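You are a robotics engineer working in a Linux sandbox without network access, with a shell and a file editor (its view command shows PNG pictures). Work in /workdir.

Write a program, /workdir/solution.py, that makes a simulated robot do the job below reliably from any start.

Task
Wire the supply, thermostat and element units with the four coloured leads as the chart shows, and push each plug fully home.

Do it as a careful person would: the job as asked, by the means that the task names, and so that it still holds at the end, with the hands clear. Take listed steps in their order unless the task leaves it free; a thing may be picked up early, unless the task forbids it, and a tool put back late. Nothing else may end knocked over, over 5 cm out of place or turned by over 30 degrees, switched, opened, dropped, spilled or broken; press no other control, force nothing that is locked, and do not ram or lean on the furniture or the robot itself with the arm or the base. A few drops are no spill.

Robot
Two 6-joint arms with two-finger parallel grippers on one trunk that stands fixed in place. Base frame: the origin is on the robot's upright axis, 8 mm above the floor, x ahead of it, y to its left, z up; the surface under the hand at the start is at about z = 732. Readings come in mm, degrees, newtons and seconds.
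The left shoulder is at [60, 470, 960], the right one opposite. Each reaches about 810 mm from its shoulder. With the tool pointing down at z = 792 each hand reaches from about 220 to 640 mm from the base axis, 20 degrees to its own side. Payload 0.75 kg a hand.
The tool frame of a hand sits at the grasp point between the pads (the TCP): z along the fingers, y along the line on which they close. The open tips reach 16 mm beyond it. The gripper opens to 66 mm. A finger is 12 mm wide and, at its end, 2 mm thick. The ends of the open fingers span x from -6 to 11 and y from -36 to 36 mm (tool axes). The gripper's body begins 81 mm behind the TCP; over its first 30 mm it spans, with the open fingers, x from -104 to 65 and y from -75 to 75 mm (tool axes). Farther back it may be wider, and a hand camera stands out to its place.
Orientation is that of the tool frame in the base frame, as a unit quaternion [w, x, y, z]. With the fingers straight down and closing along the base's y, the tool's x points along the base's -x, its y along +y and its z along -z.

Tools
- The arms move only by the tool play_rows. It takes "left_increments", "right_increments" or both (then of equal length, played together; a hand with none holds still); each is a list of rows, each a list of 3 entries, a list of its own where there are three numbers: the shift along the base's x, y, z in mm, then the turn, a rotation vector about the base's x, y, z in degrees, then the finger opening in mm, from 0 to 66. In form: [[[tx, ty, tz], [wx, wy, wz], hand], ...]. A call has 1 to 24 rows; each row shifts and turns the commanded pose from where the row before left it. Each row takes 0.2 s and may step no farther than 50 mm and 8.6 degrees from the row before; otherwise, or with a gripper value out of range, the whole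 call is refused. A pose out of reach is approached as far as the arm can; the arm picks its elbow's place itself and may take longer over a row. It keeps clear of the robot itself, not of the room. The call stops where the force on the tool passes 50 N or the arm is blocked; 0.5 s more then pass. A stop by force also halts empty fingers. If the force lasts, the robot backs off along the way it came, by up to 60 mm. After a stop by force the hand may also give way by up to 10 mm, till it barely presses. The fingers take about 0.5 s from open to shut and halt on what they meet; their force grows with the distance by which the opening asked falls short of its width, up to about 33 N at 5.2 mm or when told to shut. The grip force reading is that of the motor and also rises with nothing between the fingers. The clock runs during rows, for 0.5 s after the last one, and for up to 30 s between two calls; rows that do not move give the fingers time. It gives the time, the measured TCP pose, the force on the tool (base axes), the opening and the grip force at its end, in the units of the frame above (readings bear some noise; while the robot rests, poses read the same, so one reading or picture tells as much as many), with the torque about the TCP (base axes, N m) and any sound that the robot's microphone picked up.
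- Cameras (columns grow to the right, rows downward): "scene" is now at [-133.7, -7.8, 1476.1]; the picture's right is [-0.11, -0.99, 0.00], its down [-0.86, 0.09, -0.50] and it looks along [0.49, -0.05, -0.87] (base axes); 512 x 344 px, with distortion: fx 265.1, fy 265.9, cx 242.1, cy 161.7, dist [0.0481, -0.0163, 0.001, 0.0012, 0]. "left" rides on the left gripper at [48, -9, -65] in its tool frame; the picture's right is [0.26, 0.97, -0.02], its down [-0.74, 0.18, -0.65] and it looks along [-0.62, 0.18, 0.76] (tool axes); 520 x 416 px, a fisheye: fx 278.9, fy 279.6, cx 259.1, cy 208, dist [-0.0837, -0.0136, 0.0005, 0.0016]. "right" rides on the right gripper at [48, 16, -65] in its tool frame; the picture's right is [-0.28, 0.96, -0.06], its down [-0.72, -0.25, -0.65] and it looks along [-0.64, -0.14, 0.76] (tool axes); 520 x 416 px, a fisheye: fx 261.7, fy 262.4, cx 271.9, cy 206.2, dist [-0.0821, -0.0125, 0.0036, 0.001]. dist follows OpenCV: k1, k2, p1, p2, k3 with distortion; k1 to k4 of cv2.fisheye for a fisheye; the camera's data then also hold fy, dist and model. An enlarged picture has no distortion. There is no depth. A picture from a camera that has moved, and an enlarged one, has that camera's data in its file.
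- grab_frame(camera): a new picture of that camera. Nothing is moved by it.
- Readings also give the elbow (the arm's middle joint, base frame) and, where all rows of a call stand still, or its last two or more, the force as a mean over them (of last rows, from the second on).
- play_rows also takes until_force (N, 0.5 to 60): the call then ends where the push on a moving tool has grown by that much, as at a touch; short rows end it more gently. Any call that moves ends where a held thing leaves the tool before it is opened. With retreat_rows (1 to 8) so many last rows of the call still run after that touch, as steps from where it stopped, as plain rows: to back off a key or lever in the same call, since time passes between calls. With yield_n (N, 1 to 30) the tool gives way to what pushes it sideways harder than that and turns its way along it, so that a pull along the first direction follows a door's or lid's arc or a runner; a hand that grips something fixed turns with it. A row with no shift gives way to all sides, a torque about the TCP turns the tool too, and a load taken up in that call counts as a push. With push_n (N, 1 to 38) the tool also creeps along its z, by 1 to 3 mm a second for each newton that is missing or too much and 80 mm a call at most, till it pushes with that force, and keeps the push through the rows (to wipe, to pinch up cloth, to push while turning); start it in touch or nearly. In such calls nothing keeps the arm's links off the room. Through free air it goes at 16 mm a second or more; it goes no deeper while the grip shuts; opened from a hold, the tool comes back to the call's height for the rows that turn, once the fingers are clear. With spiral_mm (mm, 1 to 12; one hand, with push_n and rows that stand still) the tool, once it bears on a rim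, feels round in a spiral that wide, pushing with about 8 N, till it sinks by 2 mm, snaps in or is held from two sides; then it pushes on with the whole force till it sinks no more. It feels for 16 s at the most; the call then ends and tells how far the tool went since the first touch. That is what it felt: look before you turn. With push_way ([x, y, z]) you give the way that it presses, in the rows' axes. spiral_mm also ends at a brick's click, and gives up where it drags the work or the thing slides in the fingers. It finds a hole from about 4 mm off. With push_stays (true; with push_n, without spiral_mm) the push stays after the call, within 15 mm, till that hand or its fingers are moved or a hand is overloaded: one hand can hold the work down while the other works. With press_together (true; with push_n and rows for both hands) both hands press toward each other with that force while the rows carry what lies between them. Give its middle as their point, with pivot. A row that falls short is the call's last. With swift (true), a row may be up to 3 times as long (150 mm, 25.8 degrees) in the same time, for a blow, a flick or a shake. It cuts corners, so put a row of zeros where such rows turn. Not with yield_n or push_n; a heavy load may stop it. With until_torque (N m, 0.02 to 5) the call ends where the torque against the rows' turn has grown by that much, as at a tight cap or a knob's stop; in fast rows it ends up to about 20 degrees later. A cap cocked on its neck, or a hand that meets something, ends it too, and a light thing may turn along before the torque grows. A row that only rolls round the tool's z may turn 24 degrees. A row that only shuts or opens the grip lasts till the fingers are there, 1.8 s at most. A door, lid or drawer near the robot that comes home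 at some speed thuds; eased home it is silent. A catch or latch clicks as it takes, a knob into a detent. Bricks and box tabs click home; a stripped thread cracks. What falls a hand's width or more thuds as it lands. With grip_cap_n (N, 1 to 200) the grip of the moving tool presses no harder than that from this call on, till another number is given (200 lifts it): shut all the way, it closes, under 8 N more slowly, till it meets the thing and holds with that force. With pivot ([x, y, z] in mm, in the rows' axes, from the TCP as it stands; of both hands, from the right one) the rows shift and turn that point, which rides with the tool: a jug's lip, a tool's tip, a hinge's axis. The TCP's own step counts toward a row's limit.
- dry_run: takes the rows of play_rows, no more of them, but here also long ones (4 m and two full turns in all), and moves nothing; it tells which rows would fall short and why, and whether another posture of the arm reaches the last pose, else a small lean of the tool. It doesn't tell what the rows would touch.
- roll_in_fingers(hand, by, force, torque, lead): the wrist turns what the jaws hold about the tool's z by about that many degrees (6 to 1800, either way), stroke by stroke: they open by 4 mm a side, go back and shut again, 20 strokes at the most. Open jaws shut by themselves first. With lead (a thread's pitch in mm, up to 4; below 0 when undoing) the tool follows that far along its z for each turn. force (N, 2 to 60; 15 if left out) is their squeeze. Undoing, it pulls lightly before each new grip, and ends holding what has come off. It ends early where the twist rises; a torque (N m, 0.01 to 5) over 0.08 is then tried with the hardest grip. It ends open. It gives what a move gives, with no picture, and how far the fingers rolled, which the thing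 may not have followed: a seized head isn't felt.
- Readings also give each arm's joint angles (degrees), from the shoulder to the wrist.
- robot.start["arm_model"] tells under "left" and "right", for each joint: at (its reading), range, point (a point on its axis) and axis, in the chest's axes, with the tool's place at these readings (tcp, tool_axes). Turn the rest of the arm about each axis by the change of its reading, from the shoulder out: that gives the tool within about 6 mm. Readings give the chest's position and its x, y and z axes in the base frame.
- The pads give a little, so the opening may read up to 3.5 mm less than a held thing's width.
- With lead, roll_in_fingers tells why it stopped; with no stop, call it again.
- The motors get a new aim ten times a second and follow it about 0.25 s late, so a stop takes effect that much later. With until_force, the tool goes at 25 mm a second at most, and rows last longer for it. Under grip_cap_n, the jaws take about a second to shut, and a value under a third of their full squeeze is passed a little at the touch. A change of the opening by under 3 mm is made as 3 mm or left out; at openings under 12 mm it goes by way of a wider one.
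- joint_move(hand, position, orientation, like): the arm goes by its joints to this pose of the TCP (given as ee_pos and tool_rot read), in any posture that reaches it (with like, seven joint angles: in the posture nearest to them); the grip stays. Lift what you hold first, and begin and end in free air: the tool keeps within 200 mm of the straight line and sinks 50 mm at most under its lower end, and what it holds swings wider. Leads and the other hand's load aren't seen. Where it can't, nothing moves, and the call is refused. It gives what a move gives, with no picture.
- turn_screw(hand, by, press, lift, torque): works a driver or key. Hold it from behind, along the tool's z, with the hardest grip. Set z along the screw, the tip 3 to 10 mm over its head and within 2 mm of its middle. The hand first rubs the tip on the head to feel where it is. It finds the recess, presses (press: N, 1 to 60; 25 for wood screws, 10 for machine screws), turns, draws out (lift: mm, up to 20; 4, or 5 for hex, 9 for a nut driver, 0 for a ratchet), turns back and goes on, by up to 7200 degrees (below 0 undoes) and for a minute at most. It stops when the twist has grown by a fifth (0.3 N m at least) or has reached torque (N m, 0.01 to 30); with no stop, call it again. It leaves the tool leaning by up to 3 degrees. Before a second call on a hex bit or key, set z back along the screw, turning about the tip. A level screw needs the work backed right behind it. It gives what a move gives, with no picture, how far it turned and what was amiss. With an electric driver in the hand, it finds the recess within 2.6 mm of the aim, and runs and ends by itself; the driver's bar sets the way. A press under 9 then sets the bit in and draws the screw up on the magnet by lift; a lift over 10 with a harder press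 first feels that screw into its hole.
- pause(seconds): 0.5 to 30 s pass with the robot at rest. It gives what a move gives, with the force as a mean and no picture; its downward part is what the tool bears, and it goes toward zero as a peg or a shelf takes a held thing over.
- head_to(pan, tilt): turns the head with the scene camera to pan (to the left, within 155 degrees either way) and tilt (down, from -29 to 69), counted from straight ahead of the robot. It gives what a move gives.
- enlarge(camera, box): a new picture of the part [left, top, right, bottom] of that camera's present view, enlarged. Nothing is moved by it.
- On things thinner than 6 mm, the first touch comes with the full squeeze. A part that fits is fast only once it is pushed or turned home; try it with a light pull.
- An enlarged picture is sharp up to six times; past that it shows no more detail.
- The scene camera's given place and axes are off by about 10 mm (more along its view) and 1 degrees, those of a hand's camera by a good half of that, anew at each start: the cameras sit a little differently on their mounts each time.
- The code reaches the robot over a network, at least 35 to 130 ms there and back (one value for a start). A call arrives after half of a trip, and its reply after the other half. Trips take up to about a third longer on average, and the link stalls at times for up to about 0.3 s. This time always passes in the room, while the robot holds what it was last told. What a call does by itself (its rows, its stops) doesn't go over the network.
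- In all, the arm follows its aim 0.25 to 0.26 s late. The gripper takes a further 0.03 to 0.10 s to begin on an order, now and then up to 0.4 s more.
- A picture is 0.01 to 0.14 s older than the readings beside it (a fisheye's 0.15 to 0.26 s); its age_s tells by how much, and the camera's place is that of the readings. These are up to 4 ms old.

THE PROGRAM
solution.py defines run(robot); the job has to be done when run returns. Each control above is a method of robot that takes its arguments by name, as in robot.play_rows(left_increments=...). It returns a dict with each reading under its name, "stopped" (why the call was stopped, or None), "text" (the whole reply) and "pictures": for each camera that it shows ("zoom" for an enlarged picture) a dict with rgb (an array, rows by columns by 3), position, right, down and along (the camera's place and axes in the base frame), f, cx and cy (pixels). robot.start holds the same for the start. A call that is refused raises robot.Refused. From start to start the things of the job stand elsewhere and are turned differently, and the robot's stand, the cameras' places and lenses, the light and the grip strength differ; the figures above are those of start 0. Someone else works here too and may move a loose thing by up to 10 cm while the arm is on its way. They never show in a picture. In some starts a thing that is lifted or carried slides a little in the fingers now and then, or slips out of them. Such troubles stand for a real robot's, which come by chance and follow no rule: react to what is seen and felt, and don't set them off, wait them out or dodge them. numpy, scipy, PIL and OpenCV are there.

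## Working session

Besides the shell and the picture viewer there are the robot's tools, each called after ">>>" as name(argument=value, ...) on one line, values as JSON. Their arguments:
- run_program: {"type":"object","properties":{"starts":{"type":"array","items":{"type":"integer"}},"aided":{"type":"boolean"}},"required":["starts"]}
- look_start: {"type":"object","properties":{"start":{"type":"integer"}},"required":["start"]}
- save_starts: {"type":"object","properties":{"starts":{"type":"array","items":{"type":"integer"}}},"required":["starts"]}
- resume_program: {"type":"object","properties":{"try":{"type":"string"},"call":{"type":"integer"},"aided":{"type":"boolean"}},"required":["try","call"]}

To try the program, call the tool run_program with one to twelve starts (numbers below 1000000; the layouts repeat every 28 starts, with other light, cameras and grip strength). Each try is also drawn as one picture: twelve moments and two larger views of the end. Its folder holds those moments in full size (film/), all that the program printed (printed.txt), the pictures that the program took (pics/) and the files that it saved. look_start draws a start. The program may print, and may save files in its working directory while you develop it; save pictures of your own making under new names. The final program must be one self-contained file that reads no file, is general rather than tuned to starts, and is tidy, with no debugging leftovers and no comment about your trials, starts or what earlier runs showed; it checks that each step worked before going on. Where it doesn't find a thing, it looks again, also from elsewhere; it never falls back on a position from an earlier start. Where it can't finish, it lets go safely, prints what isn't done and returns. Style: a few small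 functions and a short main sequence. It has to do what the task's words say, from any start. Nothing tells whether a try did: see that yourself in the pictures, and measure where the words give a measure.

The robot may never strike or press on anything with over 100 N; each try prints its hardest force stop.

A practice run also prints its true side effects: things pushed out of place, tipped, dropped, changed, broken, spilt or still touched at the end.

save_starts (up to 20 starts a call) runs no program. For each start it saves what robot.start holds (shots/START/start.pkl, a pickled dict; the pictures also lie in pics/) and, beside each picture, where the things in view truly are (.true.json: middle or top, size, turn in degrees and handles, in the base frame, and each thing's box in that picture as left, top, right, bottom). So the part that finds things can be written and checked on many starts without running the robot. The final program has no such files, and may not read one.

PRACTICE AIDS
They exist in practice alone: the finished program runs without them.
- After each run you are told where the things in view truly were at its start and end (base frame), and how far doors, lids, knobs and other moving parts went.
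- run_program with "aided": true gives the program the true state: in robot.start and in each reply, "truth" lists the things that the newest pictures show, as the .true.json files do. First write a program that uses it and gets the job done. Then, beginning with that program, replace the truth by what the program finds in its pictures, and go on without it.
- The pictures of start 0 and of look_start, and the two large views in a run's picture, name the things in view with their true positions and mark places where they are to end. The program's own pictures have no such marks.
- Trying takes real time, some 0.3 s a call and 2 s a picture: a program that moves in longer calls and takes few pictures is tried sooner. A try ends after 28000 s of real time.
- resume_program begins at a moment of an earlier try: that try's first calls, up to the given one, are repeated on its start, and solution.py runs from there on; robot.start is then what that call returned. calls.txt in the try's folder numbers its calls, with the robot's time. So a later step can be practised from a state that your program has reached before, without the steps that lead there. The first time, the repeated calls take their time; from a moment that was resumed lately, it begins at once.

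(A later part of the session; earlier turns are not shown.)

```bash
cd /workdir && cat src/60_act.py dev/build.py dev/wrap.py dev/hooks.py
```

```text
# ---------------------------------------------------------------- handling the leads

TRAVEL_HEIGHT, CARRY_HEIGHT = 175.0, 92.0   # of the tool above the table
PUSH_LIMIT = 26.0
SEARCH = [(0, 0)] * 2 + [(radius * np.sin(angle), radius * np.cos(angle))
                         for radius, count in ((2.0, 6), (3.8, 10))
                         for angle in np.linspace(np.pi, -np.pi, count, endpoint=False)]


def at_height(job, tool, height):
    return shift(z=job.rig.table + height - tool[2, 3]) @ tool


def see_plug(job, camera, colour, guess, spread, picture=None):
    """The exact pose of a plug that is near a guess, and the share of its outline that shows."""
    picture = picture or look(camera, apply(guess, lattice((-34, 28), (-14, 14), (-11, 11))))
    mask = colour_masks(chroma(picture.rgb), tuned(job.palette, colour, picture, guess))[colour]
    return fit_plug(picture, mask, guess, np.array(spread, float), job.rig.scale)


def locate(job, move):
    """Where the plug or cord lies now, as the hand's camera sees it from just above."""
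    colour, span = job.wiring[move.socket], np.arange(-55, 56)
    picture = look(move.arm, apply(move.spot, lattice((-42, 42), (-32, 32), 0)))
    grid = apply(move.spot, lattice(span, span, -4 if move.end else 0))
    plan = Plan(grid, table_colours(picture, job.rig, grid),
                tuned(job.palette, colour, picture, move.spot))
    found = plan.plugs(colour)
    if move.end:
        cord = plan.cord(colour, move.spot[:3, 3])
        found = [] if cord is None else [cord, cord @ turn(2, 180)]
    for spot in found:
        change = difference(spot, move.spot)
        if norm(change[:2]) < 16 and abs(change[5]) < 30:
            if not move.end:
                spot = see_plug(job, move.arm, colour, spot, (4, 4, 0.6, 3, 2, 8), picture)[0]
            return shift(*spot[:2, 3], job.rig.table + (5 if move.end else 7)) @ turn(2, heading(spot[:, 0]))
    raise Setback(f"the {colour} lead no longer lies where it was seen")


def close_on(job, arm, spot, stance, width):
    """Lower the open fingers over a spot, shut them and check what they hold by its width."""
    arm.move(shift(z=19) @ spot @ stance, NARROW)
    arm.glide(spot @ stance, np.array([0, 0, -1.0]), 12.5)
    if abs(arm.grip(0) - (width * job.rig.scale - 1.2)) > 1.3:
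        raise Setback("the fingers did not close on what they should")


def take(job, move):
    arm, above = move.arm, hover(move.spot, move.stance)
    arm.move(at_height(job, above, TRAVEL_HEIGHT), WIDE, step=45)
    arm.move(above)
    spot = locate(job, move)
    close_on(job, arm, spot, move.stance, 4.5 if move.end else 2 * BODY[1])
    return spot


def carry(job, arm, goal):
    """Lift what the hand holds over the other cords, and bring it down at a goal."""
    width, tool = arm.value("width"), at_height(job, arm.tool(), CARRY_HEIGHT)
    x, y, _ = apply(inv(job.rig.frame), tool[:3, 3])
    inward = job.rig.frame[:3, :3] @ (min(-75 - x, 0), min(240 - y, 0), 0)
    stages = [tool] + [shift(*inward) @ tool] * bool(inward.any())
    for stage in stages + [at_height(job, goal, CARRY_HEIGHT), goal]:
        arm.move(stage, step=20)
        if arm.value("width") < 0.5 * width:
            raise Setback("the lead slipped from the fingers")


def lay_down(job, arm, tool):
    carry(job, arm, shift(z=3) @ tool)
    arm.grip(NARROW)


def held_stance(job, arm, colour, stance, spread):
    """How the hand stands on the plug that it holds, as its camera sees it, or None."""
    plug, share = see_plug(job, arm, colour, arm.tool() @ inv(stance), spread)
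    return inv(plug) @ arm.tool() if share > 0.35 else None


def push_home(job, arm, goal):
    """Push along the socket, harder while it resists. Tell whether it snapped, and where it got."""
    def place():
        return (arm.tool() - goal)[:3] @ tip @ job.rig.frame[:3, :3]

    tip = np.r_[np.add(PAD, 30 * job.rig.way @ goal[:3, :3]), 1]
    face, push, aside = -PIN * job.rig.scale, 0.0, place()[1:]
    for _ in range(30):
        depth = place()[0]
        if face + 3.5 < depth < face + 9:
            aside = place()[1:]
        if push > (PUSH_LIMIT if depth > face + 4 else 6) or depth > 5:
            break
        stage = shift(*job.rig.frame[:3, :3] @ (depth + 2.5, *aside)) @ goal
        try:
            arm.advance(stage, job.rig.way, push)
        except Setback:
            push = np.inf
        if "snap" in str(arm.reply.get("heard")):
            return True, place()
        push += 2.5 * (place()[0] < depth + 1.5)
    return False, place()


def insert(job, arm, socket, stance):
    """Find the socket with the held plug's pin and push it home; tell whether the pin is in."""
    rig, face = job.rig, -PIN * job.rig.scale
    for offset in SEARCH:
        stance = held_stance(job, arm, job.wiring[socket], stance, (2, 0.6, 1.5, 1, 5, 1))
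        plug = None if stance is None else seat(job, arm, socket, stance)
        if plug is None:
            return False
        touch = shift(*rig.frame[:3, :3] @ (face, *(job.miss[arm] + offset))) @ plug @ stance
        arm.move(shift(*-20 * rig.way) @ touch)
        arm.glide(touch, rig.way, 15)
        snapped, place = push_home(job, arm, plug @ stance)
        arm.relax()
        if snapped:
            job.home.add(socket)
            job.miss[arm] += 0.5 * (place[1:] - job.miss[arm])
        if snapped or place[0] > face + 6:
            job.filled.add(socket)
            return True
        arm.move(shift(*-22 * rig.way) @ arm.tool(), step=12)
    return False


def make(job, plan, move):
    """Take a lead's end, and either plug it in or lay it where that can be done next."""
    arm, spot = move.arm, take(job, move)
    if move.direct:
        plug = seat(job, arm, move.socket, move.stance)
        carry(job, arm, plug @ shift(-45) @ move.stance)
        if insert(job, arm, move.socket, move.stance):
            return
    lay_down(job, arm, resting_place(job, plan, move) @ move.stance)


def press_again(job, socket, plug):
    """Take a plug that is in its socket but not home, and push it on."""
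    for (_, stance), arm in itertools.product(stances(), job.arms):
        if fits(job, arm, plug @ stance, NARROW, socket):
            arm.move(at_height(job, plug @ stance, TRAVEL_HEIGHT), NARROW, step=45)
            close_on(job, arm, plug, stance, 2 * BODY[1])
            gap = -apply(inv(job.rig.socket(socket)), plug[:3, 3])[0] - BODY[0] * job.rig.scale
            if push_home(job, arm, shift(*gap * job.rig.way) @ arm.tool())[0] or gap < 0.8:
                job.home.add(socket)
            arm.relax()
            return


def withdraw(job, arm):
    """Let go, first lowering what hangs in the air, and clear the view."""
    tool = arm.tool()
    if tool[2, 3] < job.rig.table + TRAVEL_HEIGHT + 20:
        if arm.opening < 1 < arm.value("width") and (job.rig.points[0] - tool[:3, 3]) @ job.rig.way > 45:
            arm.move(at_height(job, tool, min(tool[2, 3] - job.rig.table, 26)))
        arm.grip(NARROW)
        arm.move(shift(*-25 * tool[:3, 2]) @ arm.tool(), step=10)
        arm.move(at_height(job, arm.tool(), TRAVEL_HEIGHT), step=45)
        park(arm)


def check_sockets(job):
    """Look at the filled sockets; give those whose plugs are not home, with the plugs' poses."""
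    proud = {}
    for unit in set(UNIT_PLACES[sorted(job.filled)]):
        sockets = np.flatnonzero(UNIT_PLACES == unit)
        picture = look(job.head, [apply(job.rig.socket(i), lattice((-60, 0), (-15, 15), 0))
                                  for i in sockets])
        for socket in job.filled.intersection(sockets):
            home = job.rig.socket(socket) @ shift(-BODY[0] * job.rig.scale)
            plug, share = see_plug(job, job.head, job.wiring[socket], home, (8, 0.3, 0.1, 15, 1, 1), picture)
            if share < 0.3:
                job.filled.discard(socket)
                job.home.discard(socket)
            elif socket not in job.home or apply(inv(home), plug[:3, 3])[0] < -1.5:
                job.home.discard(socket)
                proud[socket] = plug
    return proud


def work(job):
    """Do the next thing that is needed; tell whether all is done."""
    proud, move = check_sockets(job), None
    try:
        if proud:
            press_again(job, *proud.popitem())
        elif len(job.home) == len(job.wiring):
            return True
        else:
            plan = survey(job.head, job.rig, job.palette)
            move = next_move(job, plan)
            make(job, plan, move)
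    except Setback as setback:
        print(f"Trying again: {setback}.")
        job.failures += [move] if move else []
    for arm in job.arms:
        withdraw(job, arm)
    return False


def run(robot):
    arms = [Arm(robot, "left"), Arm(robot, "right")]
    for arm in arms:
        park(arm)
    job = Job(Head(robot), arms)
    if any(work(job) for _ in range(16)):
        print("All eight plugs are home.")
    else:
        print("Not home:", ", ".join(name for i, name in enumerate(SOCKET_NAMES) if i not in job.home))
import sys,glob,os
a=[x for x in sys.argv[1:] if x!='--final']
t=''.join(open(f).read() for f in sorted(glob.glob('/workdir/src/*.py')))
t+=''.join('\n\n'+open(f).read() for f in a)
if '--final' not in sys.argv:
    t+=open('/workdir/dev/wrap.py').read()
    if os.path.exists('/workdir/dev/hooks.py'): t+=open('/workdir/dev/hooks.py').read()
open('/workdir/solution.py','w').write(t.rstrip()+'\n');compile(t,'solution.py','exec');print(len(t.splitlines()),'lines')


# ======== practice logger
import pickle as _pk, time as _tm
np.set_printoptions(precision=2, suppress=True, linewidth=200)
class _Log:
    def __init__(s, robot):
        s._r, s.start, s.Refused, s.calls, s.now = robot, robot.start, robot.Refused, [], 0
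    def __getattr__(s, name):
        def call(**kw):
            try: r = getattr(s._r, name)(**kw)
            except s.Refused as e:
                s.calls.append((name, kw, {'refused': str(e)})); raise
            s.now = r.get('time_s', s.now)
            s.calls.append((name, kw, {**r, 'pictures': {k: {**v, 'rgb': None} for k, v in r['pictures'].items()}}))
            return r
        return call
_LOG = None
def dbg(*a):
    _DBG.write(' '.join([f'[{len(_LOG.calls)} {_LOG.now:.0f}s]'] + [f'{x:.2f}' if isinstance(x, float) else str(x) for x in a]) + '\n'); _DBG.flush()
_run = run
def run(robot):
    global _LOG, _DBG
    _LOG = _Log(robot); _DBG = getattr(robot, '__dict__', {}).get('dbgfile') or open('dbg.txt', 'w')
    try: _run(_LOG)
    finally:
        if 'dbgfile' not in getattr(robot, '__dict__', {}):
            _pk.dump(({**robot.start, 'pictures': {}}, _LOG.calls), open('calls.pkl', 'wb'))

def _hook(name, show, before=None):
    f = globals()[name]
    def g(*a, **k):
        if before: before(*a, **k)
        t = _tm.process_time()
        try: r = f(*a, **k)
        except Setback as e: dbg(name, 'SETBACK', e); raise
        m = show(r, *a, **k)
        if m: dbg(name, *m)
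        return r
    globals()[name] = g
_sp = lambda F: np.r_[F[:3, 3], heading(F[:, 0])].round()
_hook('calibrate', lambda r, head, arms: (r.values, *[c.errors for c in [head] + arms], *[a.mount[:3, 3] for a in arms]))
_hook('learn_palette', lambda r, c: [(k, round(float(abs(v)), 2), round(float(np.angle(v, True)))) for k, v in r.items()])
_hook('next_move', lambda m, job, plan: ('=====', job.wiring[m.socket], m.socket, m.arm.name, 'DIRECT' if m.direct else f'SHIFT end={m.end}', _sp(m.spot), 'z', m.stance[:3, 2], 'cost %.0f' % m.cost))
_hook('resting_place', lambda r, *a: (_sp(r),))
_hook('locate', lambda r, job, m: (difference(inv(m.spot) @ r, pose()),))
_hook('see_plug', lambda r, job, cam, col, guess, *a: (cam.name, col, difference(inv(guess) @ r[0], pose()), r[1]))
_hook('close_on', lambda r, job, arm, spot, stance, w: (difference(inv(spot) @ arm.tool(), stance), arm.value('width')))
_hook('push_home', lambda r, job, arm, goal: (r[0], r[1]))
_hook('press_again', lambda r, job, s, p: (s,))
_hook('carry', lambda r, job, arm, goal: (arm.value('width'), arm.value('mean force')))
_adv = Arm.advance
def _advance(self, goal, way, push=0.0):
    _adv(self, goal, way, push)
    dbg('   adv', push, difference(self.tool(), goal), self.value('ft_force'), self.reply.get('heard', ''))
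Arm.advance = _advance
_grip = Arm.grip
def _g(self, o):
    w = _grip(self, o); dbg('   grip', o, w); return w
Arm.grip = _g
_play = Arm.play
def _p(self, poses):
    try: _play(self, poses)
    finally:
        if self.reply.get('heard') or self.reply['stopped']: dbg('  HEARD', self.reply.get('heard'), self.reply['stopped'])
Arm.play = _p
```

```bash
cd /workdir && python3 dev/build.py
```

```text
1102 lines
```

>>> run_program(starts=[0,3,4,12])

```text
start 0: the program ran to its end; ended at 558 s after 507 calls; force stops 0; side effects: none; picture: runs/015_start0/film.png
truly, at the start (base frame, mm): blue lead middle [295.0, 122.0, 735.0]; blue plug middle [251.0, 347.0, 739.0], turned -70.0 degrees; blue plug middle [244.0, -112.0, 739.0], turned -121.0 degrees; red lead middle [440.0, 188.0, 736.0]; red plug middle [435.0, 353.0, 739.0], turned -48.0 degrees; red plug middle [477.0, 29.0, 739.0], turned -163.0 degrees; green lead middle [357.0, 37.0, 735.0]; green plug middle [358.0, 275.0, 739.0], turned -10.0 degrees; green plug middle [290.0, -189.0, 739.0], turned -75.0 degrees; brown lead middle [415.0, -71.0, 737.0]; brown plug middle [395.0, 98.0, 739.0], turned -81.0 degrees; brown plug middle [537.0, -220.0, 739.0], turned -103.0 degrees; wiring chart middle [731.0, 56.0, 866.0], turned -85.0 degrees
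truly, at the end (base frame, mm): blue lead middle [295.0, 122.0, 735.0]; blue plug middle [251.0, 347.0, 739.0], turned -70.0 degrees; blue plug middle [244.0, -112.0, 739.0], turned -121.0 degrees; red lead middle [440.0, 188.0, 736.0]; red plug middle [435.0, 353.0, 739.0], turned -48.0 degrees; red plug middle [477.0, 29.0, 739.0], turned -163.0 degrees; green lead middle [366.0, 32.0, 743.0]; green plug middle [496.0, 183.0, 777.0], turned 93.0 degrees; green plug middle [291.0, -190.0, 739.0], turned -97.0 degrees; brown lead middle [418.0, -67.0, 737.0]; brown plug middle [386.0, 109.0, 739.0], turned -119.0 degrees; brown plug middle [537.0, -220.0, 739.0], turned -145.0 degrees
Not home: supply L, supply N, supply E, thermostat IN, thermostat OUT, element L, element N, element E

start 3: the program crashed; ended at 27 s after 31 calls; force stops 0; side effects: none; picture: runs/015_start3/film.png
truly, at the start (base frame, mm): blue lead middle [254.0, 67.0, 753.0]; blue plug middle [301.0, 282.0, 757.0], turned -90.0 degrees; blue plug middle [250.0, -164.0, 757.0], turned -108.0 degrees; red lead middle [413.0, 125.0, 753.0]; red plug middle [407.0, 291.0, 757.0], turned -126.0 degrees; red plug middle [428.0, -40.0, 757.0], turned -81.0 degrees; green lead middle [339.0, 11.0, 753.0]; green plug middle [363.0, 234.0, 757.0], turned -65.0 degrees; green plug middle [304.0, -209.0, 757.0], turned -132.0 degrees; brown lead middle [395.0, -8.0, 754.0]; brown plug middle [443.0, 168.0, 757.0], turned -108.0 degrees; brown plug middle [385.0, -171.0, 757.0], turned -57.0 degrees; wiring chart middle [707.0, -117.0, 889.0], turned -96.0 degrees
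truly, at the end (base frame, mm): blue lead middle [254.0, 67.0, 753.0]; blue plug middle [301.0, 282.0, 757.0], turned -90.0 degrees; blue plug middle [250.0, -164.0, 757.0], turned -108.0 degrees; red lead middle [413.0, 125.0, 753.0]; red plug middle [407.0, 291.0, 757.0], turned -126.0 degrees; red plug middle [428.0, -40.0, 757.0], turned -81.0 degrees; green lead middle [339.0, 11.0, 753.0]; green plug middle [363.0, 234.0, 757.0], turned -65.0 degrees; green plug middle [304.0, -209.0, 757.0], turned -132.0 degrees; brown lead middle [395.0, -8.0, 754.0]; brown plug middle [443.0, 168.0, 757.0], turned -108.0 degrees; brown plug middle [385.0, -171.0, 757.0], turned -57.0 degrees
Traceback (most recent call last):
  File "solution.py", line 1061, in run
    try: _run(_LOG)
         ~~~~^^^^^^
  File "solution.py", line 1032, in run
    job = Job(Head(robot), arms)
  File "solution.py", line 673, in __init__
    self.head, self.arms, self.rig = head, arms, calibrate(head, arms)
                                                 ~~~~~~~~~^^^^^^^^^^^^
  File "solution.py", line 1071, in g
    try: r = f(*a, **k)
             ~^^^^^^^^^
  File "solution.py", line 440, in calibrate
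    arm.move(shift(*(middle - (tool @ target)[:3, 3])) @ tool, 66, step=40)
    ~~~~~~~~^^^^^^^^^^^^^^^^^^^^^^^^^^^^^^^^^^^^^^^^^^^^^^^^^^^^^^^^^^^^^^^
  File "solution.py", line 226, in move
    drift = nudge(0.5 * difference(self.felt_aim(), self.aim))
                                   ~~~~~~~~~~~~~^^
  File "solution.py", line 281, in felt_aim
    (tool, jacobian), force = forward(self.shoulder, self.joints()), self.value("mean force")
                                                                     ~~~~~~~~~~^^^^^^^^^^^^^^
  File "solution.py", line 191, in value
    return np.array(self.reply[f"{self.name}_{key}"], float)
                    ~~~~~~~~~~^^^^^^^^^^^^^^^^^^^^^^
KeyError: 'left_mean force'

start 4: the program crashed; ended at 64 s after 64 calls; force stops 0; side effects: none; picture: runs/015_start4/film.png
truly, at the start (base frame, mm): blue lead middle [326.0, -26.0, 743.0]; blue plug middle [271.0, 209.0, 745.0], turned 175.0 degrees; blue plug middle [291.0, -257.0, 745.0], turned -121.0 degrees; red lead middle [387.0, -72.0, 741.0]; red plug middle [361.0, 72.0, 745.0], turned 28.0 degrees; red plug middle [337.0, -211.0, 745.0], turned -180.0 degrees; green lead middle [423.0, -1.0, 741.0]; green plug middle [350.0, 234.0, 745.0], turned 7.0 degrees; green plug middle [496.0, -235.0, 745.0], turned -84.0 degrees; brown lead middle [509.0, 61.0, 741.0]; brown plug middle [468.0, 246.0, 745.0], turned -77.0 degrees; brown plug middle [484.0, -128.0, 745.0], turned -77.0 degrees
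truly, at the end (base frame, mm): blue lead middle [326.0, -26.0, 743.0]; blue plug middle [271.0, 209.0, 745.0], turned 175.0 degrees; blue plug middle [291.0, -257.0, 745.0], turned -121.0 degrees; red lead middle [387.0, -72.0, 741.0]; red plug middle [361.0, 72.0, 745.0], turned 28.0 degrees; red plug middle [337.0, -211.0, 745.0], turned -180.0 degrees; green lead middle [423.0, -1.0, 741.0]; green plug middle [350.0, 234.0, 745.0], turned 7.0 degrees; green plug middle [496.0, -235.0, 745.0], turned -84.0 degrees; brown lead middle [509.0, 61.0, 741.0]; brown plug middle [468.0, 246.0, 745.0], turned -77.0 degrees; brown plug middle [484.0, -128.0, 745.0], turned -77.0 degrees
Traceback (most recent call last):
  File "solution.py", line 1061, in run
    try: _run(_LOG)
         ~~~~^^^^^^
  File "solution.py", line 1032, in run
    job = Job(Head(robot), arms)
  File "solution.py", line 673, in __init__
    self.head, self.arms, self.rig = head, arms, calibrate(head, arms)
                                                 ~~~~~~~~~^^^^^^^^^^^^
  File "solution.py", line 1071, in g
    try: r = f(*a, **k)
             ~^^^^^^^^^
  File "solution.py", line 440, in calibrate
    arm.move(shift(*(middle - (tool @ target)[:3, 3])) @ tool, 66, step=40)
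    ~~~~~~~~^^^^^^^^^^^^^^^^^^^^^^^^^^^^^^^^^^^^^^^^^^^^^^^^^^^^^^^^^^^^^^^
  File "solution.py", line 226, in move
    drift = nudge(0.5 * difference(self.felt_aim(), self.aim))
                                   ~~~~~~~~~~~~~^^
  File "solution.py", line 281, in felt_aim
    (tool, jacobian), force = forward(self.shoulder, self.joints()), self.value("mean force")
                                                                     ~~~~~~~~~~^^^^^^^^^^^^^^
  File "solution.py", line 191, in value
    return np.array(self.reply[f"{self.name}_{key}"], float)
                    ~~~~~~~~~~^^^^^^^^^^^^^^^^^^^^^^
KeyError: 'right_mean force'

start 12: the program ran to its end; ended at 477 s after 460 calls; force stops 1, the hardest at 50 N; side effects: none; picture: runs/015_start12/film.png
truly, at the start (base frame, mm): blue lead middle [313.0, -99.0, 750.0]; blue plug middle [286.0, 138.0, 754.0], turned -38.0 degrees; blue plug middle [306.0, -330.0, 754.0], turned -40.0 degrees; red lead middle [314.0, -65.0, 752.0]; red plug middle [336.0, 100.0, 754.0], turned 67.0 degrees; red plug middle [277.0, -226.0, 754.0], turned -134.0 degrees; green lead middle [356.0, -54.0, 750.0]; green plug middle [384.0, 187.0, 754.0], turned -6.0 degrees; green plug middle [351.0, -298.0, 754.0], turned -85.0 degrees; brown lead middle [390.0, -23.0, 750.0]; brown plug middle [408.0, 170.0, 754.0], turned -13.0 degrees; brown plug middle [432.0, -210.0, 754.0], turned -129.0 degrees; wiring chart middle [747.0, -60.0, 889.0], turned -94.0 degrees
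truly, at the end (base frame, mm): blue lead middle [414.0, -76.0, 769.0]; blue plug middle [519.0, 85.0, 791.0], turned 87.0 degrees; blue plug middle [504.0, -245.0, 791.0], turned -152.0 degrees; red lead middle [417.0, -146.0, 779.0]; red plug middle [511.0, -104.0, 791.0], turned -15.0 degrees; red plug middle [506.0, -201.0, 791.0], turned 84.0 degrees; green lead middle [413.0, -118.0, 767.0]; green plug middle [516.0, 41.0, 791.0], turned -25.0 degrees; green plug middle [502.0, -288.0, 791.0], turned 25.0 degrees; brown lead middle [422.0, 42.0, 768.0]; brown plug middle [522.0, 128.0, 791.0], turned -114.0 degrees; brown plug middle [513.0, -56.0, 791.0], turned -131.0 degrees
All eight plugs are home.
```

```bash
cd /workdir && grep -v '   adv' runs/015_start12/dbg.txt | cut -c1-220 | head -150
```

```text
[74 74s] calibrate [517.8  -80.71 791.74  -2.94 164.84   0.97] [  1.46   0.68 -17.57  -0.06  -0.28   0.79] [-0.22 -0.19  0.09  0.22 -0.21  3.38  1.17  2.19 -9.26 -0.42  0.05  0.24] [-0.65 -0.07 -0.18  1.57  0.79  2.    0
[77 74s] learn_palette ('red', 1.0, 7) ('brown', 0.56, 27) ('green', 0.6, 114) ('blue', 0.84, -142)
[79 74s] next_move ===== brown 3 right DIRECT [ 427. -202.  755.  -63.] z [ 0.45  0.   -0.89] cost 81
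[82 80s] see_plug right brown [-1.48  0.38 -0.49 -1.92  0.08  2.47] 0.68
[82 80s] locate [ 2.36 -0.52  0.    0.    0.   -0.53]
[90 87s]    grip 0 12.30
[90 87s] close_on [ 0.55 -0.64 -0.35 -0.24 -0.03 -0.14] 12.3
[93 94s] carry 12.3 [1.18 2.02 4.24]
[94 94s] see_plug right brown [-0.99 -0.21  0.61  0.13  0.23 -0.56] 0.55
[114 112s]   HEARD snap None
[114 112s] push_home True [1.62 0.07 0.23]
[116 115s]    grip 23.00 23.40
[120 121s] see_plug scene brown [ 0.23  0.22 -0.   -1.65  0.06 -0.54] 0.80
[122 121s] next_move ===== brown 0 left DIRECT [414. 179. 755.  54.] z [ 0.45  0.   -0.89] cost 60
[125 126s] see_plug left brown [ 0.09 -0.49 -0.49  0.95  1.32 -1.83] 0.70
[125 126s] locate [ 0.89  0.8   0.    0.    0.   -1.82]
[133 134s]    grip 0 12.30
[133 134s] close_on [-0.52 -0.74  0.28  0.11  0.07  0.  ] 12.3
[137 141s] carry 12.3 [ 2.55 -2.55  4.06]
[138 141s] see_plug left brown [ 0.67  0.21 -0.29  0.22  1.27  0.23] 0.72
[156 156s]   HEARD snap None
[156 156s] push_home True [ 1.43  0.2  -0.84]
[158 159s]    grip 23.00 23.40
[162 165s] see_plug scene brown [ 0.13  0.13 -0.   -1.81  0.22 -0.25] 0.79
[163 165s] see_plug scene brown [ 0.18 -0.08 -0.    1.71  0.12  0.04] 0.65
[165 165s] next_move ===== green 2 left DIRECT [382. 179. 755.  72.] z [ 0.45  0.   -0.89] cost 97
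[168 171s] see_plug left green [-0.39 -0.29 -0.53  1.97  1.39 -2.48] 0.87
[168 171s] locate [1.07 1.05 0.   0.   0.   0.54]
[176 178s]    grip 0 12.30
[176 178s] close_on [-0.16 -0.02 -0.24 -0.74  0.16  0.18] 12.3
[180 186s] carry 12.3 [ 2.23 -2.79  3.74]
[181 186s] see_plug left green [ 0.8   0.4  -0.11  0.17 -0.41 -0.25] 0.67
[200 203s]   HEARD snap None
[200 203s] push_home True [-0.56 -0.08 -0.58]
[202 206s]    grip 23.00 23.40
[206 212s] see_plug scene brown [ 0.14  0.13 -0.   -1.86  0.18 -0.27] 0.78
[207 212s] see_plug scene brown [ 0.15 -0.08 -0.    1.44  0.14  0.1 ] 0.66
[207 212s] see_plug scene green [ 0.31 -0.3  -0.    3.36 -0.03  0.54] 0.62
[209 212s] next_move ===== green 7 right DIRECT [ 356. -296.  755.  -81.] z [ 0.45  0.   -0.89] cost 68
[212 218s] see_plug right green [ 0.1   0.17 -0.51 -2.2   1.09  0.71] 0.83
[212 218s] locate [ 1.49 -0.12  0.    0.    0.   -2.31]
[220 226s]    grip 0 12.30
[220 226s] close_on [-0.46  0.35 -0.25 -0.27 -0.36 -0.32] 12.3
[223 233s] carry 12.3 [1.15 1.02 4.12]
[224 233s] see_plug right green [ 1.68 -0.23  0.65  0.13 -0.18 -0.13] 0.49
[245 250s]   HEARD snap None
[245 250s] push_home True [1.23 0.04 0.31]
[247 253s]    grip 23.00 23.40
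[251 258s] see_plug scene brown [ 0.12  0.11 -0.   -2.03  0.11 -0.28] 0.79
[252 258s] see_plug scene brown [ 0.21 -0.12 -0.    1.7   0.59  0.07] 0.76
[252 258s] see_plug scene green [-0.48 -0.12 -0.    4.01  0.03  0.26] 0.61
[253 258s] see_plug scene green [ 1.87 -0.19  0.01 -4.93 -0.33 -0.35] 0.74
[255 258s] next_move ===== red 4 right DIRECT [334.  92. 755.  84.] z [ 0.45  0.   -0.89] cost 108
[258 265s] see_plug right red [-0.74  0.35  0.07 -0.12 -0.33  0.06] 0.83
[258 265s] locate [3.12 0.8  0.   0.   0.   0.06]
[266 272s]    grip 0 12.30
[266 272s] close_on [ 1.23 -1.07  1.23 -0.5  -0.63  0.15] 12.3
[269 279s] carry 12.3 [0.57 1.27 4.07]
[270 279s] see_plug right red [-2.08 -0.25  0.08  0.25 -0.11  0.02] 0.54
[290 296s]   HEARD snap None
[290 296s] push_home True [1.24 0.06 0.12]
[292 299s]    grip 23.00 23.40
[296 305s] see_plug scene brown [ 0.11  0.09 -0.   -1.51  0.23 -0.25] 0.79
[296 305s] see_plug scene red [ 1.07  0.26 -0.   -4.48 -0.14 -0.67] 0.74
[297 305s] see_plug scene brown [ 0.16 -0.13 -0.    1.46  0.53  0.13] 0.78
[297 305s] see_plug scene green [ 0.13 -0.12 -0.    3.96 -0.07  0.35] 0.57
[298 305s] see_plug scene green [ 1.85 -0.16  0.01 -4.62 -0.31 -0.32] 0.72
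[300 305s] next_move ===== blue 6 right DIRECT [ 311. -330.  755. -105.] z [ 0.45  0.   -0.89] cost 108
[303 312s] see_plug right blue [-0.85  0.29 -0.29 -0.83  0.91  0.25] 0.82
[303 312s] locate [ 2.68 -0.5   0.    0.    0.   -2.76]
[311 320s]    grip 0 12.30
[311 320s] close_on [-1.43  1.06 -0.33  0.07 -0.32 -0.16] 12.3
[314 328s] carry 12.3 [-0.45 -0.23  3.99]
[315 328s] see_plug right blue [ 0.84 -0.3   0.66  0.02  0.25 -0.53] 0.55
[335 344s]   HEARD snap None
[335 344s] push_home True [ 1.31 -0.21  0.21]
[337 347s]    grip 23.00 23.40
[341 352s] see_plug scene brown [ 0.12  0.08 -0.   -1.63  0.17 -0.25] 0.77
[341 352s] see_plug scene red [ 1.6   0.05  0.   -4.86 -0.31 -0.42] 0.70
[342 352s] see_plug scene brown [ 0.23 -0.11 -0.    2.02  0.59  0.04] 0.77
[342 352s] see_plug scene green [-0.45 -0.12 -0.    3.95  0.02  0.28] 0.63
[343 352s] see_plug scene blue [ 0.53  0.13 -0.01 -2.56  0.31 -0.61] 0.63
[343 352s] see_plug scene green [ 1.85 -0.1   0.   -3.39 -0.44 -0.12] 0.76
[345 352s] next_move ===== blue 1 left DIRECT [281. 133. 755.  99.] z [ 0.45  0.12 -0.88] cost 108
[348 359s] see_plug left blue [-0.32 -0.36 -0.52  1.2   1.33 -0.05] 0.73
[348 359s] locate [ 1.3   1.79  0.    0.    0.   -0.04]
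[356 367s]    grip 0 12.30
[356 367s] close_on [-0.22 -0.2   0.24 -0.18  0.38  0.03] 12.3
[359 374s] carry 12.3 [ 2.3  -2.59  3.76]
[360 374s] see_plug left blue [-0.64  0.5   0.75  0.27 -0.33  0.22] 0.42
[378 390s]   HEARD snap None
[378 390s] push_home True [-1.36  0.12  0.21]
[380 392s]    grip 23.00 23.40
[384 398s] see_plug scene brown [ 0.12  0.1  -0.   -1.54  0.24 -0.31] 0.79
[384 398s] see_plug scene red [ 1.7   0.04  0.   -4.94 -0.27 -0.36] 0.70
[385 398s] see_plug scene brown [ 0.22 -0.13 -0.    2.45  0.58  0.04] 0.79
[385 398s] see_plug scene blue [-0.36 -0.11 -0.    7.79  0.16  0.42] 0.57
[385 398s] see_plug scene green [-0.53 -0.12 -0.    4.38 -0.1   0.14] 0.63
[386 398s] see_plug scene blue [ 0.23  0.14 -0.01 -2.72  0.19 -0.58] 0.62
[386 398s] see_plug scene green [ 1.91 -0.05  0.   -3.72 -0.49 -0.37] 0.74
[388 398s] next_move ===== red 5 right DIRECT [ 258. -257.  755. -120.] z [ 0.45 -0.12 -0.88] cost 109
[391 406s] see_plug right red [-0.62  0.4  -0.21 -0.77  0.28 -0.4 ] 0.83
[391 406s] locate [ 3.99  0.01  0.    0.    0.   -0.4 ]
[399 414s]    grip 0 12.50
[399 414s] close_on [ 0.87  0.45 -0.27  0.1   0.25  0.09] 12.5
[402 422s] carry 12.5 [1.4  1.79 4.43]
[403 422s] see_plug right red [-0.45 -0.77  1.11 -0.35 -3.03  0.32] 0.38
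[425 441s]   HEARD None stopped in row 1 (right hand): the force on the tool passed its limit at 50 N (the readings are from after the stop); the commanded pose is now the measured one
[425 441s] push_home False [-3.41  0.02 -0.29]
[427 443s]    grip 23.00 23.40
[431 448s] see_plug scene brown [ 0.13  0.08 -0.   -1.47  0.25 -0.3 ] 0.78
[431 448s] see_plug scene red [ 1.85  0.04 -0.   -4.84 -0.21 -0.4 ] 0.72
[432 448s] see_plug scene brown [ 0.23 -0.12 -0.    2.26  0.58  0.08] 0.82
[432 448s] see_plug scene blue [-0.36 -0.12 -0.    8.08  0.15  0.4 ] 0.57
[432 448s] see_plug scene green [-0.76 -0.11 -0.    4.45  0.    0.13] 0.63
[433 448s] see_plug scene red [ -5.14  -0.02  -0.   -12.41   0.09  -0.6 ] 0.77
[433 448s] see_plug scene blue [ 0.22  0.12 -0.01 -2.83  0.18 -0.67] 0.62
[433 448s] see_plug scene green [ 1.96 -0.04  0.   -3.63 -0.41 -0.22] 0.72
[442 460s]    grip 0 12.30
[442 460s] close_on [ 0.33  1.   -0.37 -0.21  0.37 -0.12] 12.3
[452 468s]   HEARD snap None
[452 468s] push_home True [ 0.15 -0.28 -0.48]
[453 469s] press_again 5
[454 470s]    grip 23.00 23.40
[458 476s] see_plug scene brown [ 0.1   0.09 -0.   -1.65  0.12 -0.25] 0.78
[458 476s] see_plug scene red [ 1.64  0.07 -0.   -4.87 -0.28 -0.4 ] 0.72
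[459 476s] see_plug scene brown [ 0.22 -0.12 -0.    2.19  0.58  0.07] 0.80
[459 476s] see_plug scene blue [-0.35 -0.12 -0.    8.06  0.14  0.39] 0.59
[459 476s] see_plug scene green [-0.75 -0.11 -0.    4.28 -0.01  0.15] 0.64
[460 476s] see_plug scene red [  0.02   0.29  -0.01 -12.99   0.    -0.62] 0.69
[460 476s] see_plug scene blue [ 0.22  0.15 -0.01 -2.65  0.21 -0.58] 0.61
[460 476s] see_plug scene green [ 1.85 -0.05  0.   -3.6  -0.42 -0.28] 0.75
```

View /workdir/runs/015_start12/film.png

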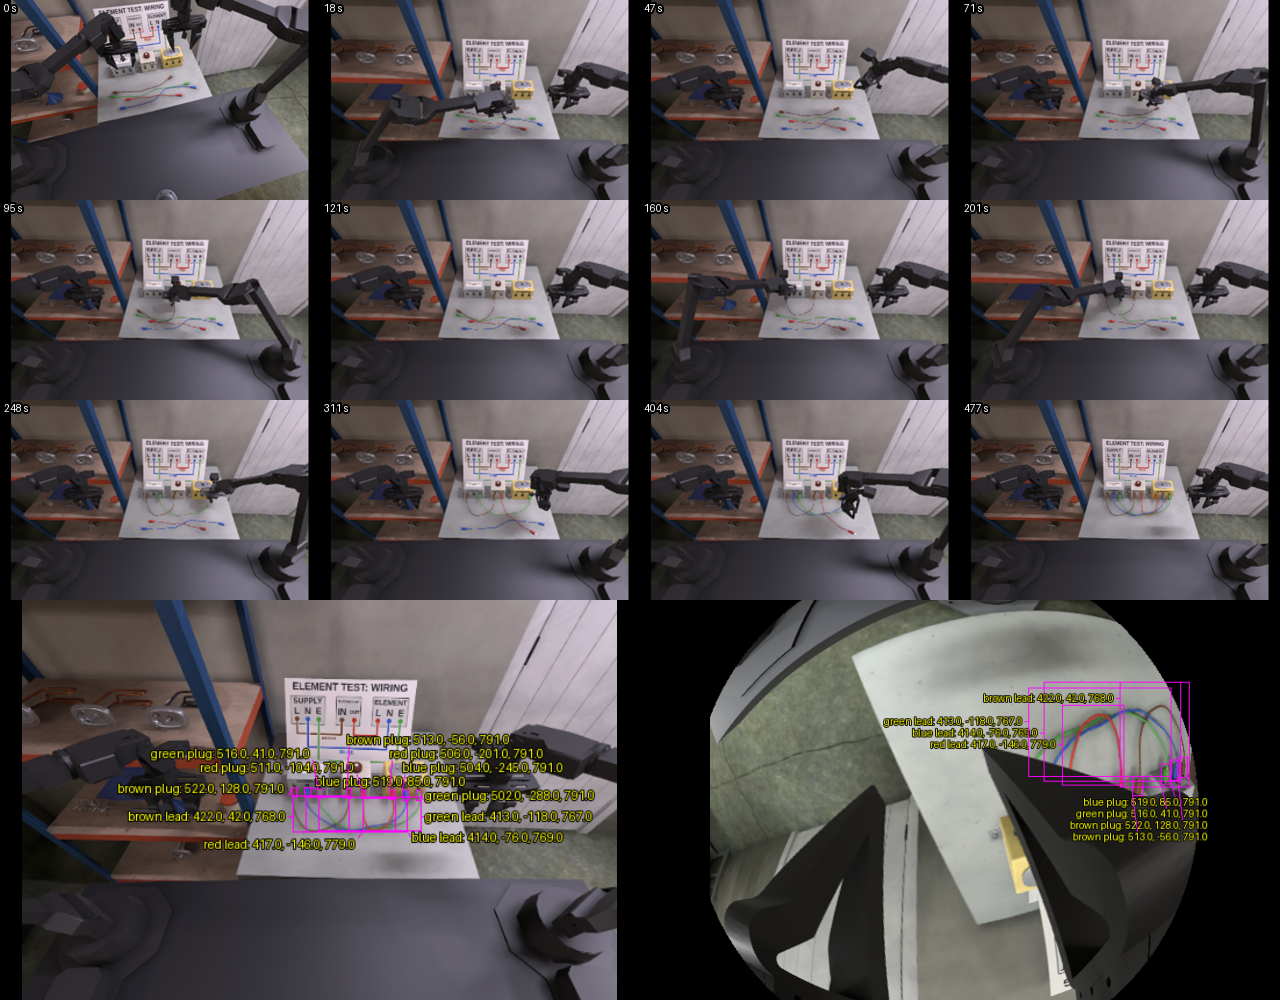

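```bash
cd /workdir && grep -n '' runs/015_start12/dbg.txt | sed -n '/\[403 /,/\[455 /p' | cut -c1-200; sed -n '/\[94 /,/\[116 /p' runs/015_start12/dbg.txt | cut -c1-200
```

```text
284:[403 422s] see_plug right red [-0.45 -0.77  1.11 -0.35 -3.03  0.32] 0.38
285:[405 424s]    adv 0.00 [-0.71  0.41 -0.2  -0.11  0.37 -0.13] [-9.3 -8.1  2.9] 
286:[406 425s]    adv 0.00 [ 0.08 -0.15 -0.    0.03  0.36 -0.21] [-9.2 -8.3  2.6] 
287:[407 426s]    adv 0.00 [-0.82 -0.94 -1.   -0.08  0.36 -0.23] [-7.9 -8.5  1.9] 
288:[408 426s]    adv 0.00 [-0.03 -0.41 -0.71 -0.1   0.35 -0.11] [-8.8 -9.1  3. ] 
289:[409 427s]    adv 0.00 [-0.74 -0.88 -0.51 -0.09  0.35 -0.11] [-8.9 -7.9  1.7] 
290:[410 428s]    adv 0.00 [-0.06  0.27  0.97 -0.08  0.37 -0.09] [-9.5 -7.9  3.4] 
291:[411 429s]    adv 0.00 [ 0.53 -0.01  0.17 -0.07  0.37 -0.09] [-9.5 -8.9  3. ] 
292:[412 430s]    adv 0.00 [-0.52  0.41 -0.6  -0.05  0.51 -0.09] [-9.5 -8.8  2.6] 
293:[413 430s]    adv 0.00 [-1.07  0.81 -0.2  -0.03  0.5  -0.2 ] [-11.   -9.3   3.3] 
294:[414 432s]    adv 2.50 [ 0.32 -0.39  0.87 -0.17  0.26 -0.09] [-12.2  -8.8   5.7] 
295:[415 432s]    adv 2.50 [-0.67  0.36  0.04  0.08  0.48 -0.64] [-16.4 -10.6   5.8] 
296:[416 433s]    adv 2.50 [-0.86  0.37  0.27  0.08  0.48 -0.63] [-16.1 -10.5   6. ] 
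297:[417 434s]    adv 5.00 [-1.34  0.14  0.37  0.09  0.52 -0.05] [-17.7  -9.8   6.1] 
298:[418 435s]    adv 7.50 [-2.3   0.21  0.27  0.    0.63 -0.19] [-23.9 -13.2   6. ] 
299:[419 436s]    adv 10.00 [-2.28  0.23  0.27 -0.2   0.74 -0.35] [-24.6 -10.7   6.1] 
300:[420 436s]    adv 12.50 [-2.22  0.34  0.27 -0.04  0.72 -0.55] [-24.9  -8.5   5.7] 
301:[421 437s]    adv 15.00 [-2.32  0.34  0.27 -0.15  0.72 -0.57] [-30.7 -13.2   4.2] 
302:[422 438s]    adv 17.50 [-2.09  0.32  0.17 -0.04  0.6  -0.55] [-30.4 -10.    4.3] 
303:[423 439s]    adv 20.00 [-1.94  0.15  0.07  0.05  0.73 -0.42] [-31.   -8.4   3.7] 
304:[424 440s]    adv 22.50 [-1.62  0.37  0.07  0.07  0.72 -0.52] [-36.8 -13.7   5.2] 
305:[425 441s]   HEARD None stopped in row 1 (right hand): the force on the tool passed its limit at 50 N (the readings are from after the stop); the commanded pose is now the measured one
306:[425 441s] push_home False [-3.41  0.02 -0.29]
307:[427 443s]    grip 23.00 23.40
308:[431 448s] see_plug scene brown [ 0.13  0.08 -0.   -1.47  0.25 -0.3 ] 0.78
309:[431 448s] see_plug scene red [ 1.85  0.04 -0.   -4.84 -0.21 -0.4 ] 0.72
310:[432 448s] see_plug scene brown [ 0.23 -0.12 -0.    2.26  0.58  0.08] 0.82
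311:[432 448s] see_plug scene blue [-0.36 -0.12 -0.    8.08  0.15  0.4 ] 0.57
312:[432 448s] see_plug scene green [-0.76 -0.11 -0.    4.45  0.    0.13] 0.63
313:[433 448s] see_plug scene red [ -5.14  -0.02  -0.   -12.41   0.09  -0.6 ] 0.77
314:[433 448s] see_plug scene blue [ 0.22  0.12 -0.01 -2.83  0.18 -0.67] 0.62
315:[433 448s] see_plug scene green [ 1.96 -0.04  0.   -3.63 -0.41 -0.22] 0.72
316:[436 455s]    adv 0.00 [-2.6  -1.94 -2.21 -0.25  0.4   0.15] [-4.4 -3.6  4.2] 
317:[437 456s]    adv 0.00 [-2.59 -1.95 -2.2  -0.37  0.51  0.11] [-8.2 -7.6  3.5] 
318:[438 456s]    adv 0.00 [-0.67 -0.37 -0.5  -0.25  0.4   0.15] [-9.3 -7.9  3.6] 
319:[439 457s]    adv 0.00 [-0.27  0.14 -1.29 -0.37  0.62  0.1 ] [-7.7 -7.8  4.1] 
320:[440 458s]    adv 0.00 [-0.35  0.22 -0.78 -0.4   0.63  0.2 ] [-8.5 -7.3  3.4] 
321:[441 459s]    adv 0.00 [ 0.07  0.5  -0.57 -0.4   0.62  0.2 ] [-8.2 -7.4  4.1] 
322:[442 460s]    grip 0 12.30
323:[442 460s] close_on [ 0.33  1.   -0.37 -0.21  0.37 -0.12] 12.3
324:[443 461s]    adv 0.00 [-2.19  0.52  0.19 -0.52  0.56 -0.28] [-18.  -14.3   6. ] 
325:[444 461s]    adv 2.50 [-2.26  0.55  0.19 -0.48  0.69 -0.41] [-18.3 -10.9   7.1] 
326:[445 462s]    adv 5.00 [-2.14  0.6   0.4  -0.34  1.01 -0.52] [-24.8 -15.1   5.1] 
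327:[446 463s]    adv 7.50 [-2.23  0.61  0.4  -0.3   1.03 -0.64] [-24.4 -13.9   5.5] 
328:[447 464s]    adv 10.00 [-2.22  0.61  0.4  -0.3   1.03 -0.64] [-24.5 -11.3   5.1] 
329:[448 465s]    adv 12.50 [-1.72  0.19  0.19 -0.4   0.87 -0.76] [-32.  -16.2   5.5] 
330:[449 465s]    adv 15.00 [-1.55  0.32  0.2  -0.16  0.9  -0.71] [-31.5 -12.    5.2] 
331:[450 466s]    adv 17.50 [-2.06  0.37  0.2  -0.16  1.01 -0.72] [-35.1 -12.8   6.1] 
332:[451 467s]    adv 20.00 [ 0.17  0.07  0.19 -0.15  0.9  -0.7 ] [-39.  -16.8   3. ] 
333:[452 468s]   HEARD snap None
334:[452 468s]    adv 20.00 [-1.08  0.2   0.09 -0.28  1.03 -0.63] [-38.1 -17.1   4.7] snap
335:[452 468s] push_home True [ 0.15 -0.28 -0.48]
336:[453 469s] press_again 5
337:[454 470s]    grip 23.00 23.40
338:[458 476s] see_plug scene brown [ 0.1   0.09 -0.   -1.65  0.12 -0.25] 0.78
339:[458 476s] see_plug scene red [ 1.64  0.07 -0.   -4.87 -0.28 -0.4 ] 0.72
340:[459 476s] see_plug scene brown [ 0.22 -0.12 -0.    2.19  0.58  0.07] 0.80
341:[459 476s] see_plug scene blue [-0.35 -0.12 -0.    8.06  0.14  0.39] 0.59
342:[459 476s] see_plug scene green [-0.75 -0.11 -0.    4.28 -0.01  0.15] 0.64
343:[460 476s] see_plug scene red [  0.02   0.29  -0.01 -12.99   0.    -0.62] 0.69
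344:[460 476s] see_plug scene blue [ 0.22  0.15 -0.01 -2.65  0.21 -0.58] 0.61
345:[460 476s] see_plug scene green [ 1.85 -0.05  0.   -3.6  -0.42 -0.28] 0.75
[94 94s] see_plug right brown [-0.99 -0.21  0.61  0.13  0.23 -0.56] 0.55
[96 96s]    adv 0.00 [ 0.48 -0.81  0.91 -0.07  0.08 -0.27] [-10.  -14.3   1.8] 
[97 97s]    adv 0.00 [-0.42 -0.68  0.81 -0.06  0.08 -0.27] [-11.2 -13.4   3. ] 
[98 98s]    adv 0.00 [-0.82 -0.66 -0.29 -0.06  0.09 -0.26] [-10.1 -13.2   3.3] 
[99 98s]    adv 0.00 [ 0.56 -0.93 -0.89 -0.05  0.09 -0.25] [-10.9 -13.3   4.2] 
[100 99s]    adv 0.00 [-0.64  0.21 -0.19  0.07  0.09 -0.22] [-11.1 -14.    3. ] 
[101 100s]    adv 0.00 [-0.45 -0.36 -0.19  0.08  0.1  -0.21] [-11.7 -13.8   1.8] 
[102 101s]    adv 0.00 [ 0.23  0.6  -0.69  0.09  0.24 -0.2 ] [-10.9 -13.9   2.1] 
[103 102s]    adv 0.00 [-0.74  0.32 -0.36  0.1   0.25 -0.19] [ -9.6 -13.1   3.3] 
[104 102s]    adv 0.00 [-2.34  0.73 -0.35  0.13  0.36 -0.3 ] [-14.  -15.8   4.7] 
[105 103s]    adv 2.50 [-2.19  0.73 -0.26  0.18  0.36 -0.52] [-10.5  -8.4   5. ] 
[106 104s]    adv 5.00 [ 1.2  -0.16  1.23  0.14  0.25 -0.29] [-14.4 -12.4   3.5] 
[107 105s]    adv 5.00 [-1.36  0.29 -0.04  0.15  0.48 -0.28] [-18.  -15.7   1.6] 
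[108 106s]    adv 7.50 [-0.18 -0.16  0.28  0.1   0.37 -0.05] [-17.3 -13.5   1. ] 
[109 107s]    adv 7.50 [-0.53  0.43  0.2   0.04  0.26 -0.29] [-20.4 -16.5   2.6] 
[110 108s]    adv 7.50 [-1.56  0.65  0.3  -0.1   0.38 -0.67] [-23.5 -19.1   4.9] 
[111 109s]    adv 10.00 [-1.58  0.51  0.11  0.13  0.49 -0.62] [-25.  -17.4   5.9] 
[112 110s]    adv 12.50 [-1.48  0.78  0.33  0.41  0.74 -0.78] [-27.8 -18.4   4.4] 
[113 111s]    adv 15.00 [-1.18  0.29  0.21  0.22  0.49 -0.47] [-25.4 -13.4   3.7] 
[114 112s]   HEARD snap None
[114 112s]    adv 17.50 [ 0.15  0.03  0.41  0.45  0.26 -0.42] [-24.7 -11.8   1.8] snap
[114 112s] push_home True [1.62 0.07 0.23]
[116 115s]    grip 23.00 23.40
```

```bash
cd /workdir && grep -v '   adv' runs/015_start0/dbg.txt | cut -c1-330 | head -90
```

```text
[71 76s] calibrate [511.09  62.36 775.14   3.55 164.9    0.99] [ 0.9   2.18 -9.24 -0.56 -0.1  -0.23] [-0.13  0.44 -0.26  0.11 -0.14  0.49 -1.21  5.16  1.44 -0.53  0.14  0.14] [ 0.85  0.46 -0.26 -2.34 -0.64  3.34  3.72  4.37 -8.13 -0.16  0.04 -0.09] [ 46.87  -8.85 -66.91] [ 49.12  15.86 -64.27]
[74 76s] learn_palette ('red', 1.0, 3) ('brown', 0.56, 27) ('green', 0.6, 110) ('blue', 0.86, -144)
[76 76s] next_move ===== green 2 left DIRECT [360. 265. 738.  96.] z [ 0.45  0.   -0.89] cost 95
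[79 82s] see_plug left green [-0.27 -0.16 -0.6   0.55  0.83 -1.71] 0.91
[79 82s] locate [2.67 0.45 0.   0.   0.   1.3 ]
[87 91s]    grip 0 12.70
[87 91s] close_on [-0.94 -0.46  0.14 -0.17 -0.09 -0.07] 12.7
[90 98s] carry 12.7 [ 0.42 -0.2   3.62]
[91 98s] see_plug left green [ 0.96 -0.56 -0.92  0.19  0.12  0.21] 0.64
[110 115s]   HEARD snap None
[110 115s] push_home True [-0.57 -0.69 -0.78]
[112 118s]    grip 23.00 22.70
[116 124s] see_plug scene green [-2.06 -0.51 -0.01  2.64  0.09  0.08] 0.69
[125 134s]    grip 0 12.80
[125 134s] close_on [ 0.02 -0.4   0.5   0.04  0.14  0.47] 12.8
[136 144s] push_home False [-0.62  0.38 -0.39]
[137 145s] press_again 2
[138 147s]    grip 23.00 22.70
[142 153s] see_plug scene green [-2.05 -0.45 -0.01  4.05  0.2  -0.2 ] 0.60
[151 164s]    grip 0 12.70
[151 164s] close_on [1.73 0.39 0.75 0.01 0.35 0.95] 12.7
[162 173s] push_home False [-1.43 -0.47 -0.79]
[163 175s] press_again 2
[164 176s]    grip 23.00 22.70
[168 182s] see_plug scene green [-2.06 -0.38 -0.01  5.26  0.15 -0.22] 0.60
[177 193s]    grip 0 12.70
[177 193s] close_on [ 0.59 -0.42  0.73  0.24  0.45  0.38] 12.7
[188 202s] push_home False [ 0.09  0.41 -0.68]
[189 204s] press_again 2
[190 205s]    grip 23.00 22.70
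[194 211s] see_plug scene green [-2.05 -0.3  -0.01  4.55  0.21 -0.13] 0.53
[203 221s]    grip 0 12.70
[203 221s] close_on [0.21 0.15 0.87 0.03 0.21 0.67] 12.7
[214 231s] push_home False [-1.6  -0.24 -1.2 ]
[215 232s] press_again 2
[216 233s]    grip 23.00 22.70
[220 239s] see_plug scene green [-2.06 -0.3  -0.01  3.79  0.06 -0.09] 0.54
[229 250s]    grip 0 12.80
[229 250s] close_on [-0.73  0.19 -1.23 -0.1   0.15  0.41] 12.8
[240 259s] push_home False [-0.93 -0.34 -0.63]
[241 261s] press_again 2
[242 262s]    grip 23.00 22.70
[246 268s] see_plug scene green [-2.08 -0.43 -0.01  6.19  0.06 -0.12] 0.60
[255 278s]    grip 0 12.70
[255 278s] close_on [ 0.84 -0.02 -0.8   0.32  0.38  0.51] 12.7
[266 288s] push_home False [-1.28  0.03 -0.72]
[267 290s] press_again 2
[268 291s]    grip 23.00 22.70
[272 297s] see_plug scene green [-2.06 -0.26 -0.01  5.02  0.17 -0.18] 0.52
[281 307s]    grip 0 12.80
[281 307s] close_on [ 0.1  -0.22  0.3   0.51  0.32  0.22] 12.8
[292 317s] push_home False [-1.06 -0.14 -1.03]
[293 318s] press_again 2
[294 320s]    grip 23.00 22.70
[298 326s] see_plug scene green [-2.06 -0.32 -0.01  5.76  0.14 -0.12] 0.55
[307 336s]    grip 0 12.80
[307 336s] close_on [ 0.7  -0.27 -0.38  0.33  0.56  0.29] 12.8
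[320 347s] push_home False [ 4.51  0.31 -0.5 ]
[321 349s] press_again 2
[322 350s]    grip 23.00 22.70
[326 356s] see_plug scene green [-2.07 -0.28 -0.01  5.34  0.1  -0.1 ] 0.53
[335 367s]    grip 0 12.80
[335 367s] close_on [ 0.71 -0.37  0.02  0.43  0.37  0.08] 12.8
[346 376s] push_home False [-0.14  0.35 -1.04]
[347 378s] press_again 2
[348 379s]    grip 23.00 22.70
[352 385s] see_plug scene green [-2.02 -0.31 -0.01  5.48  0.25 -0.1 ] 0.57
[361 396s]    grip 0 12.70
[361 396s] close_on [ 0.03 -0.22  0.71  0.15  0.23  0.18] 12.7
[372 405s] push_home False [-1.55  0.12 -0.8 ]
[373 407s] press_again 2
[374 409s]    grip 23.00 22.70
[378 414s] see_plug scene green [-2.05 -0.3  -0.01  4.89  0.2  -0.11] 0.54
[387 425s]    grip 0 12.70
[387 425s] close_on [ 0.23  0.51 -0.66  0.1  -0.08 -0.07] 12.7
[398 434s] push_home False [-1.26 -0.51 -1.01]
[399 436s] press_again 2
[400 437s]    grip 23.00 22.70
[404 443s] see_plug scene green [-2.03 -0.33 -0.01  7.94  0.12 -0.11] 0.60
[413 454s]    grip 0 12.80
[413 454s] close_on [-0.34  0.02 -0.07  0.35  0.35 -0.01] 12.8
[424 463s] push_home False [-1.1   0.11 -0.84]
[425 464s] press_again 2
[426 466s]    grip 23.00 22.70
[430 472s] see_plug scene green [-1.93 -0.24 -0.01  7.52  0.3  -0.3 ] 0.57
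[439 482s]    grip 0 12.80
[439 482s] close_on [ 0.49 -0.66  0.5   0.3   0.43  0.18] 12.8
[450 492s] push_home False [-1.18  0.33 -0.55]
[451 493s] press_again 2
[452 494s]    grip 23.00 22.70
```

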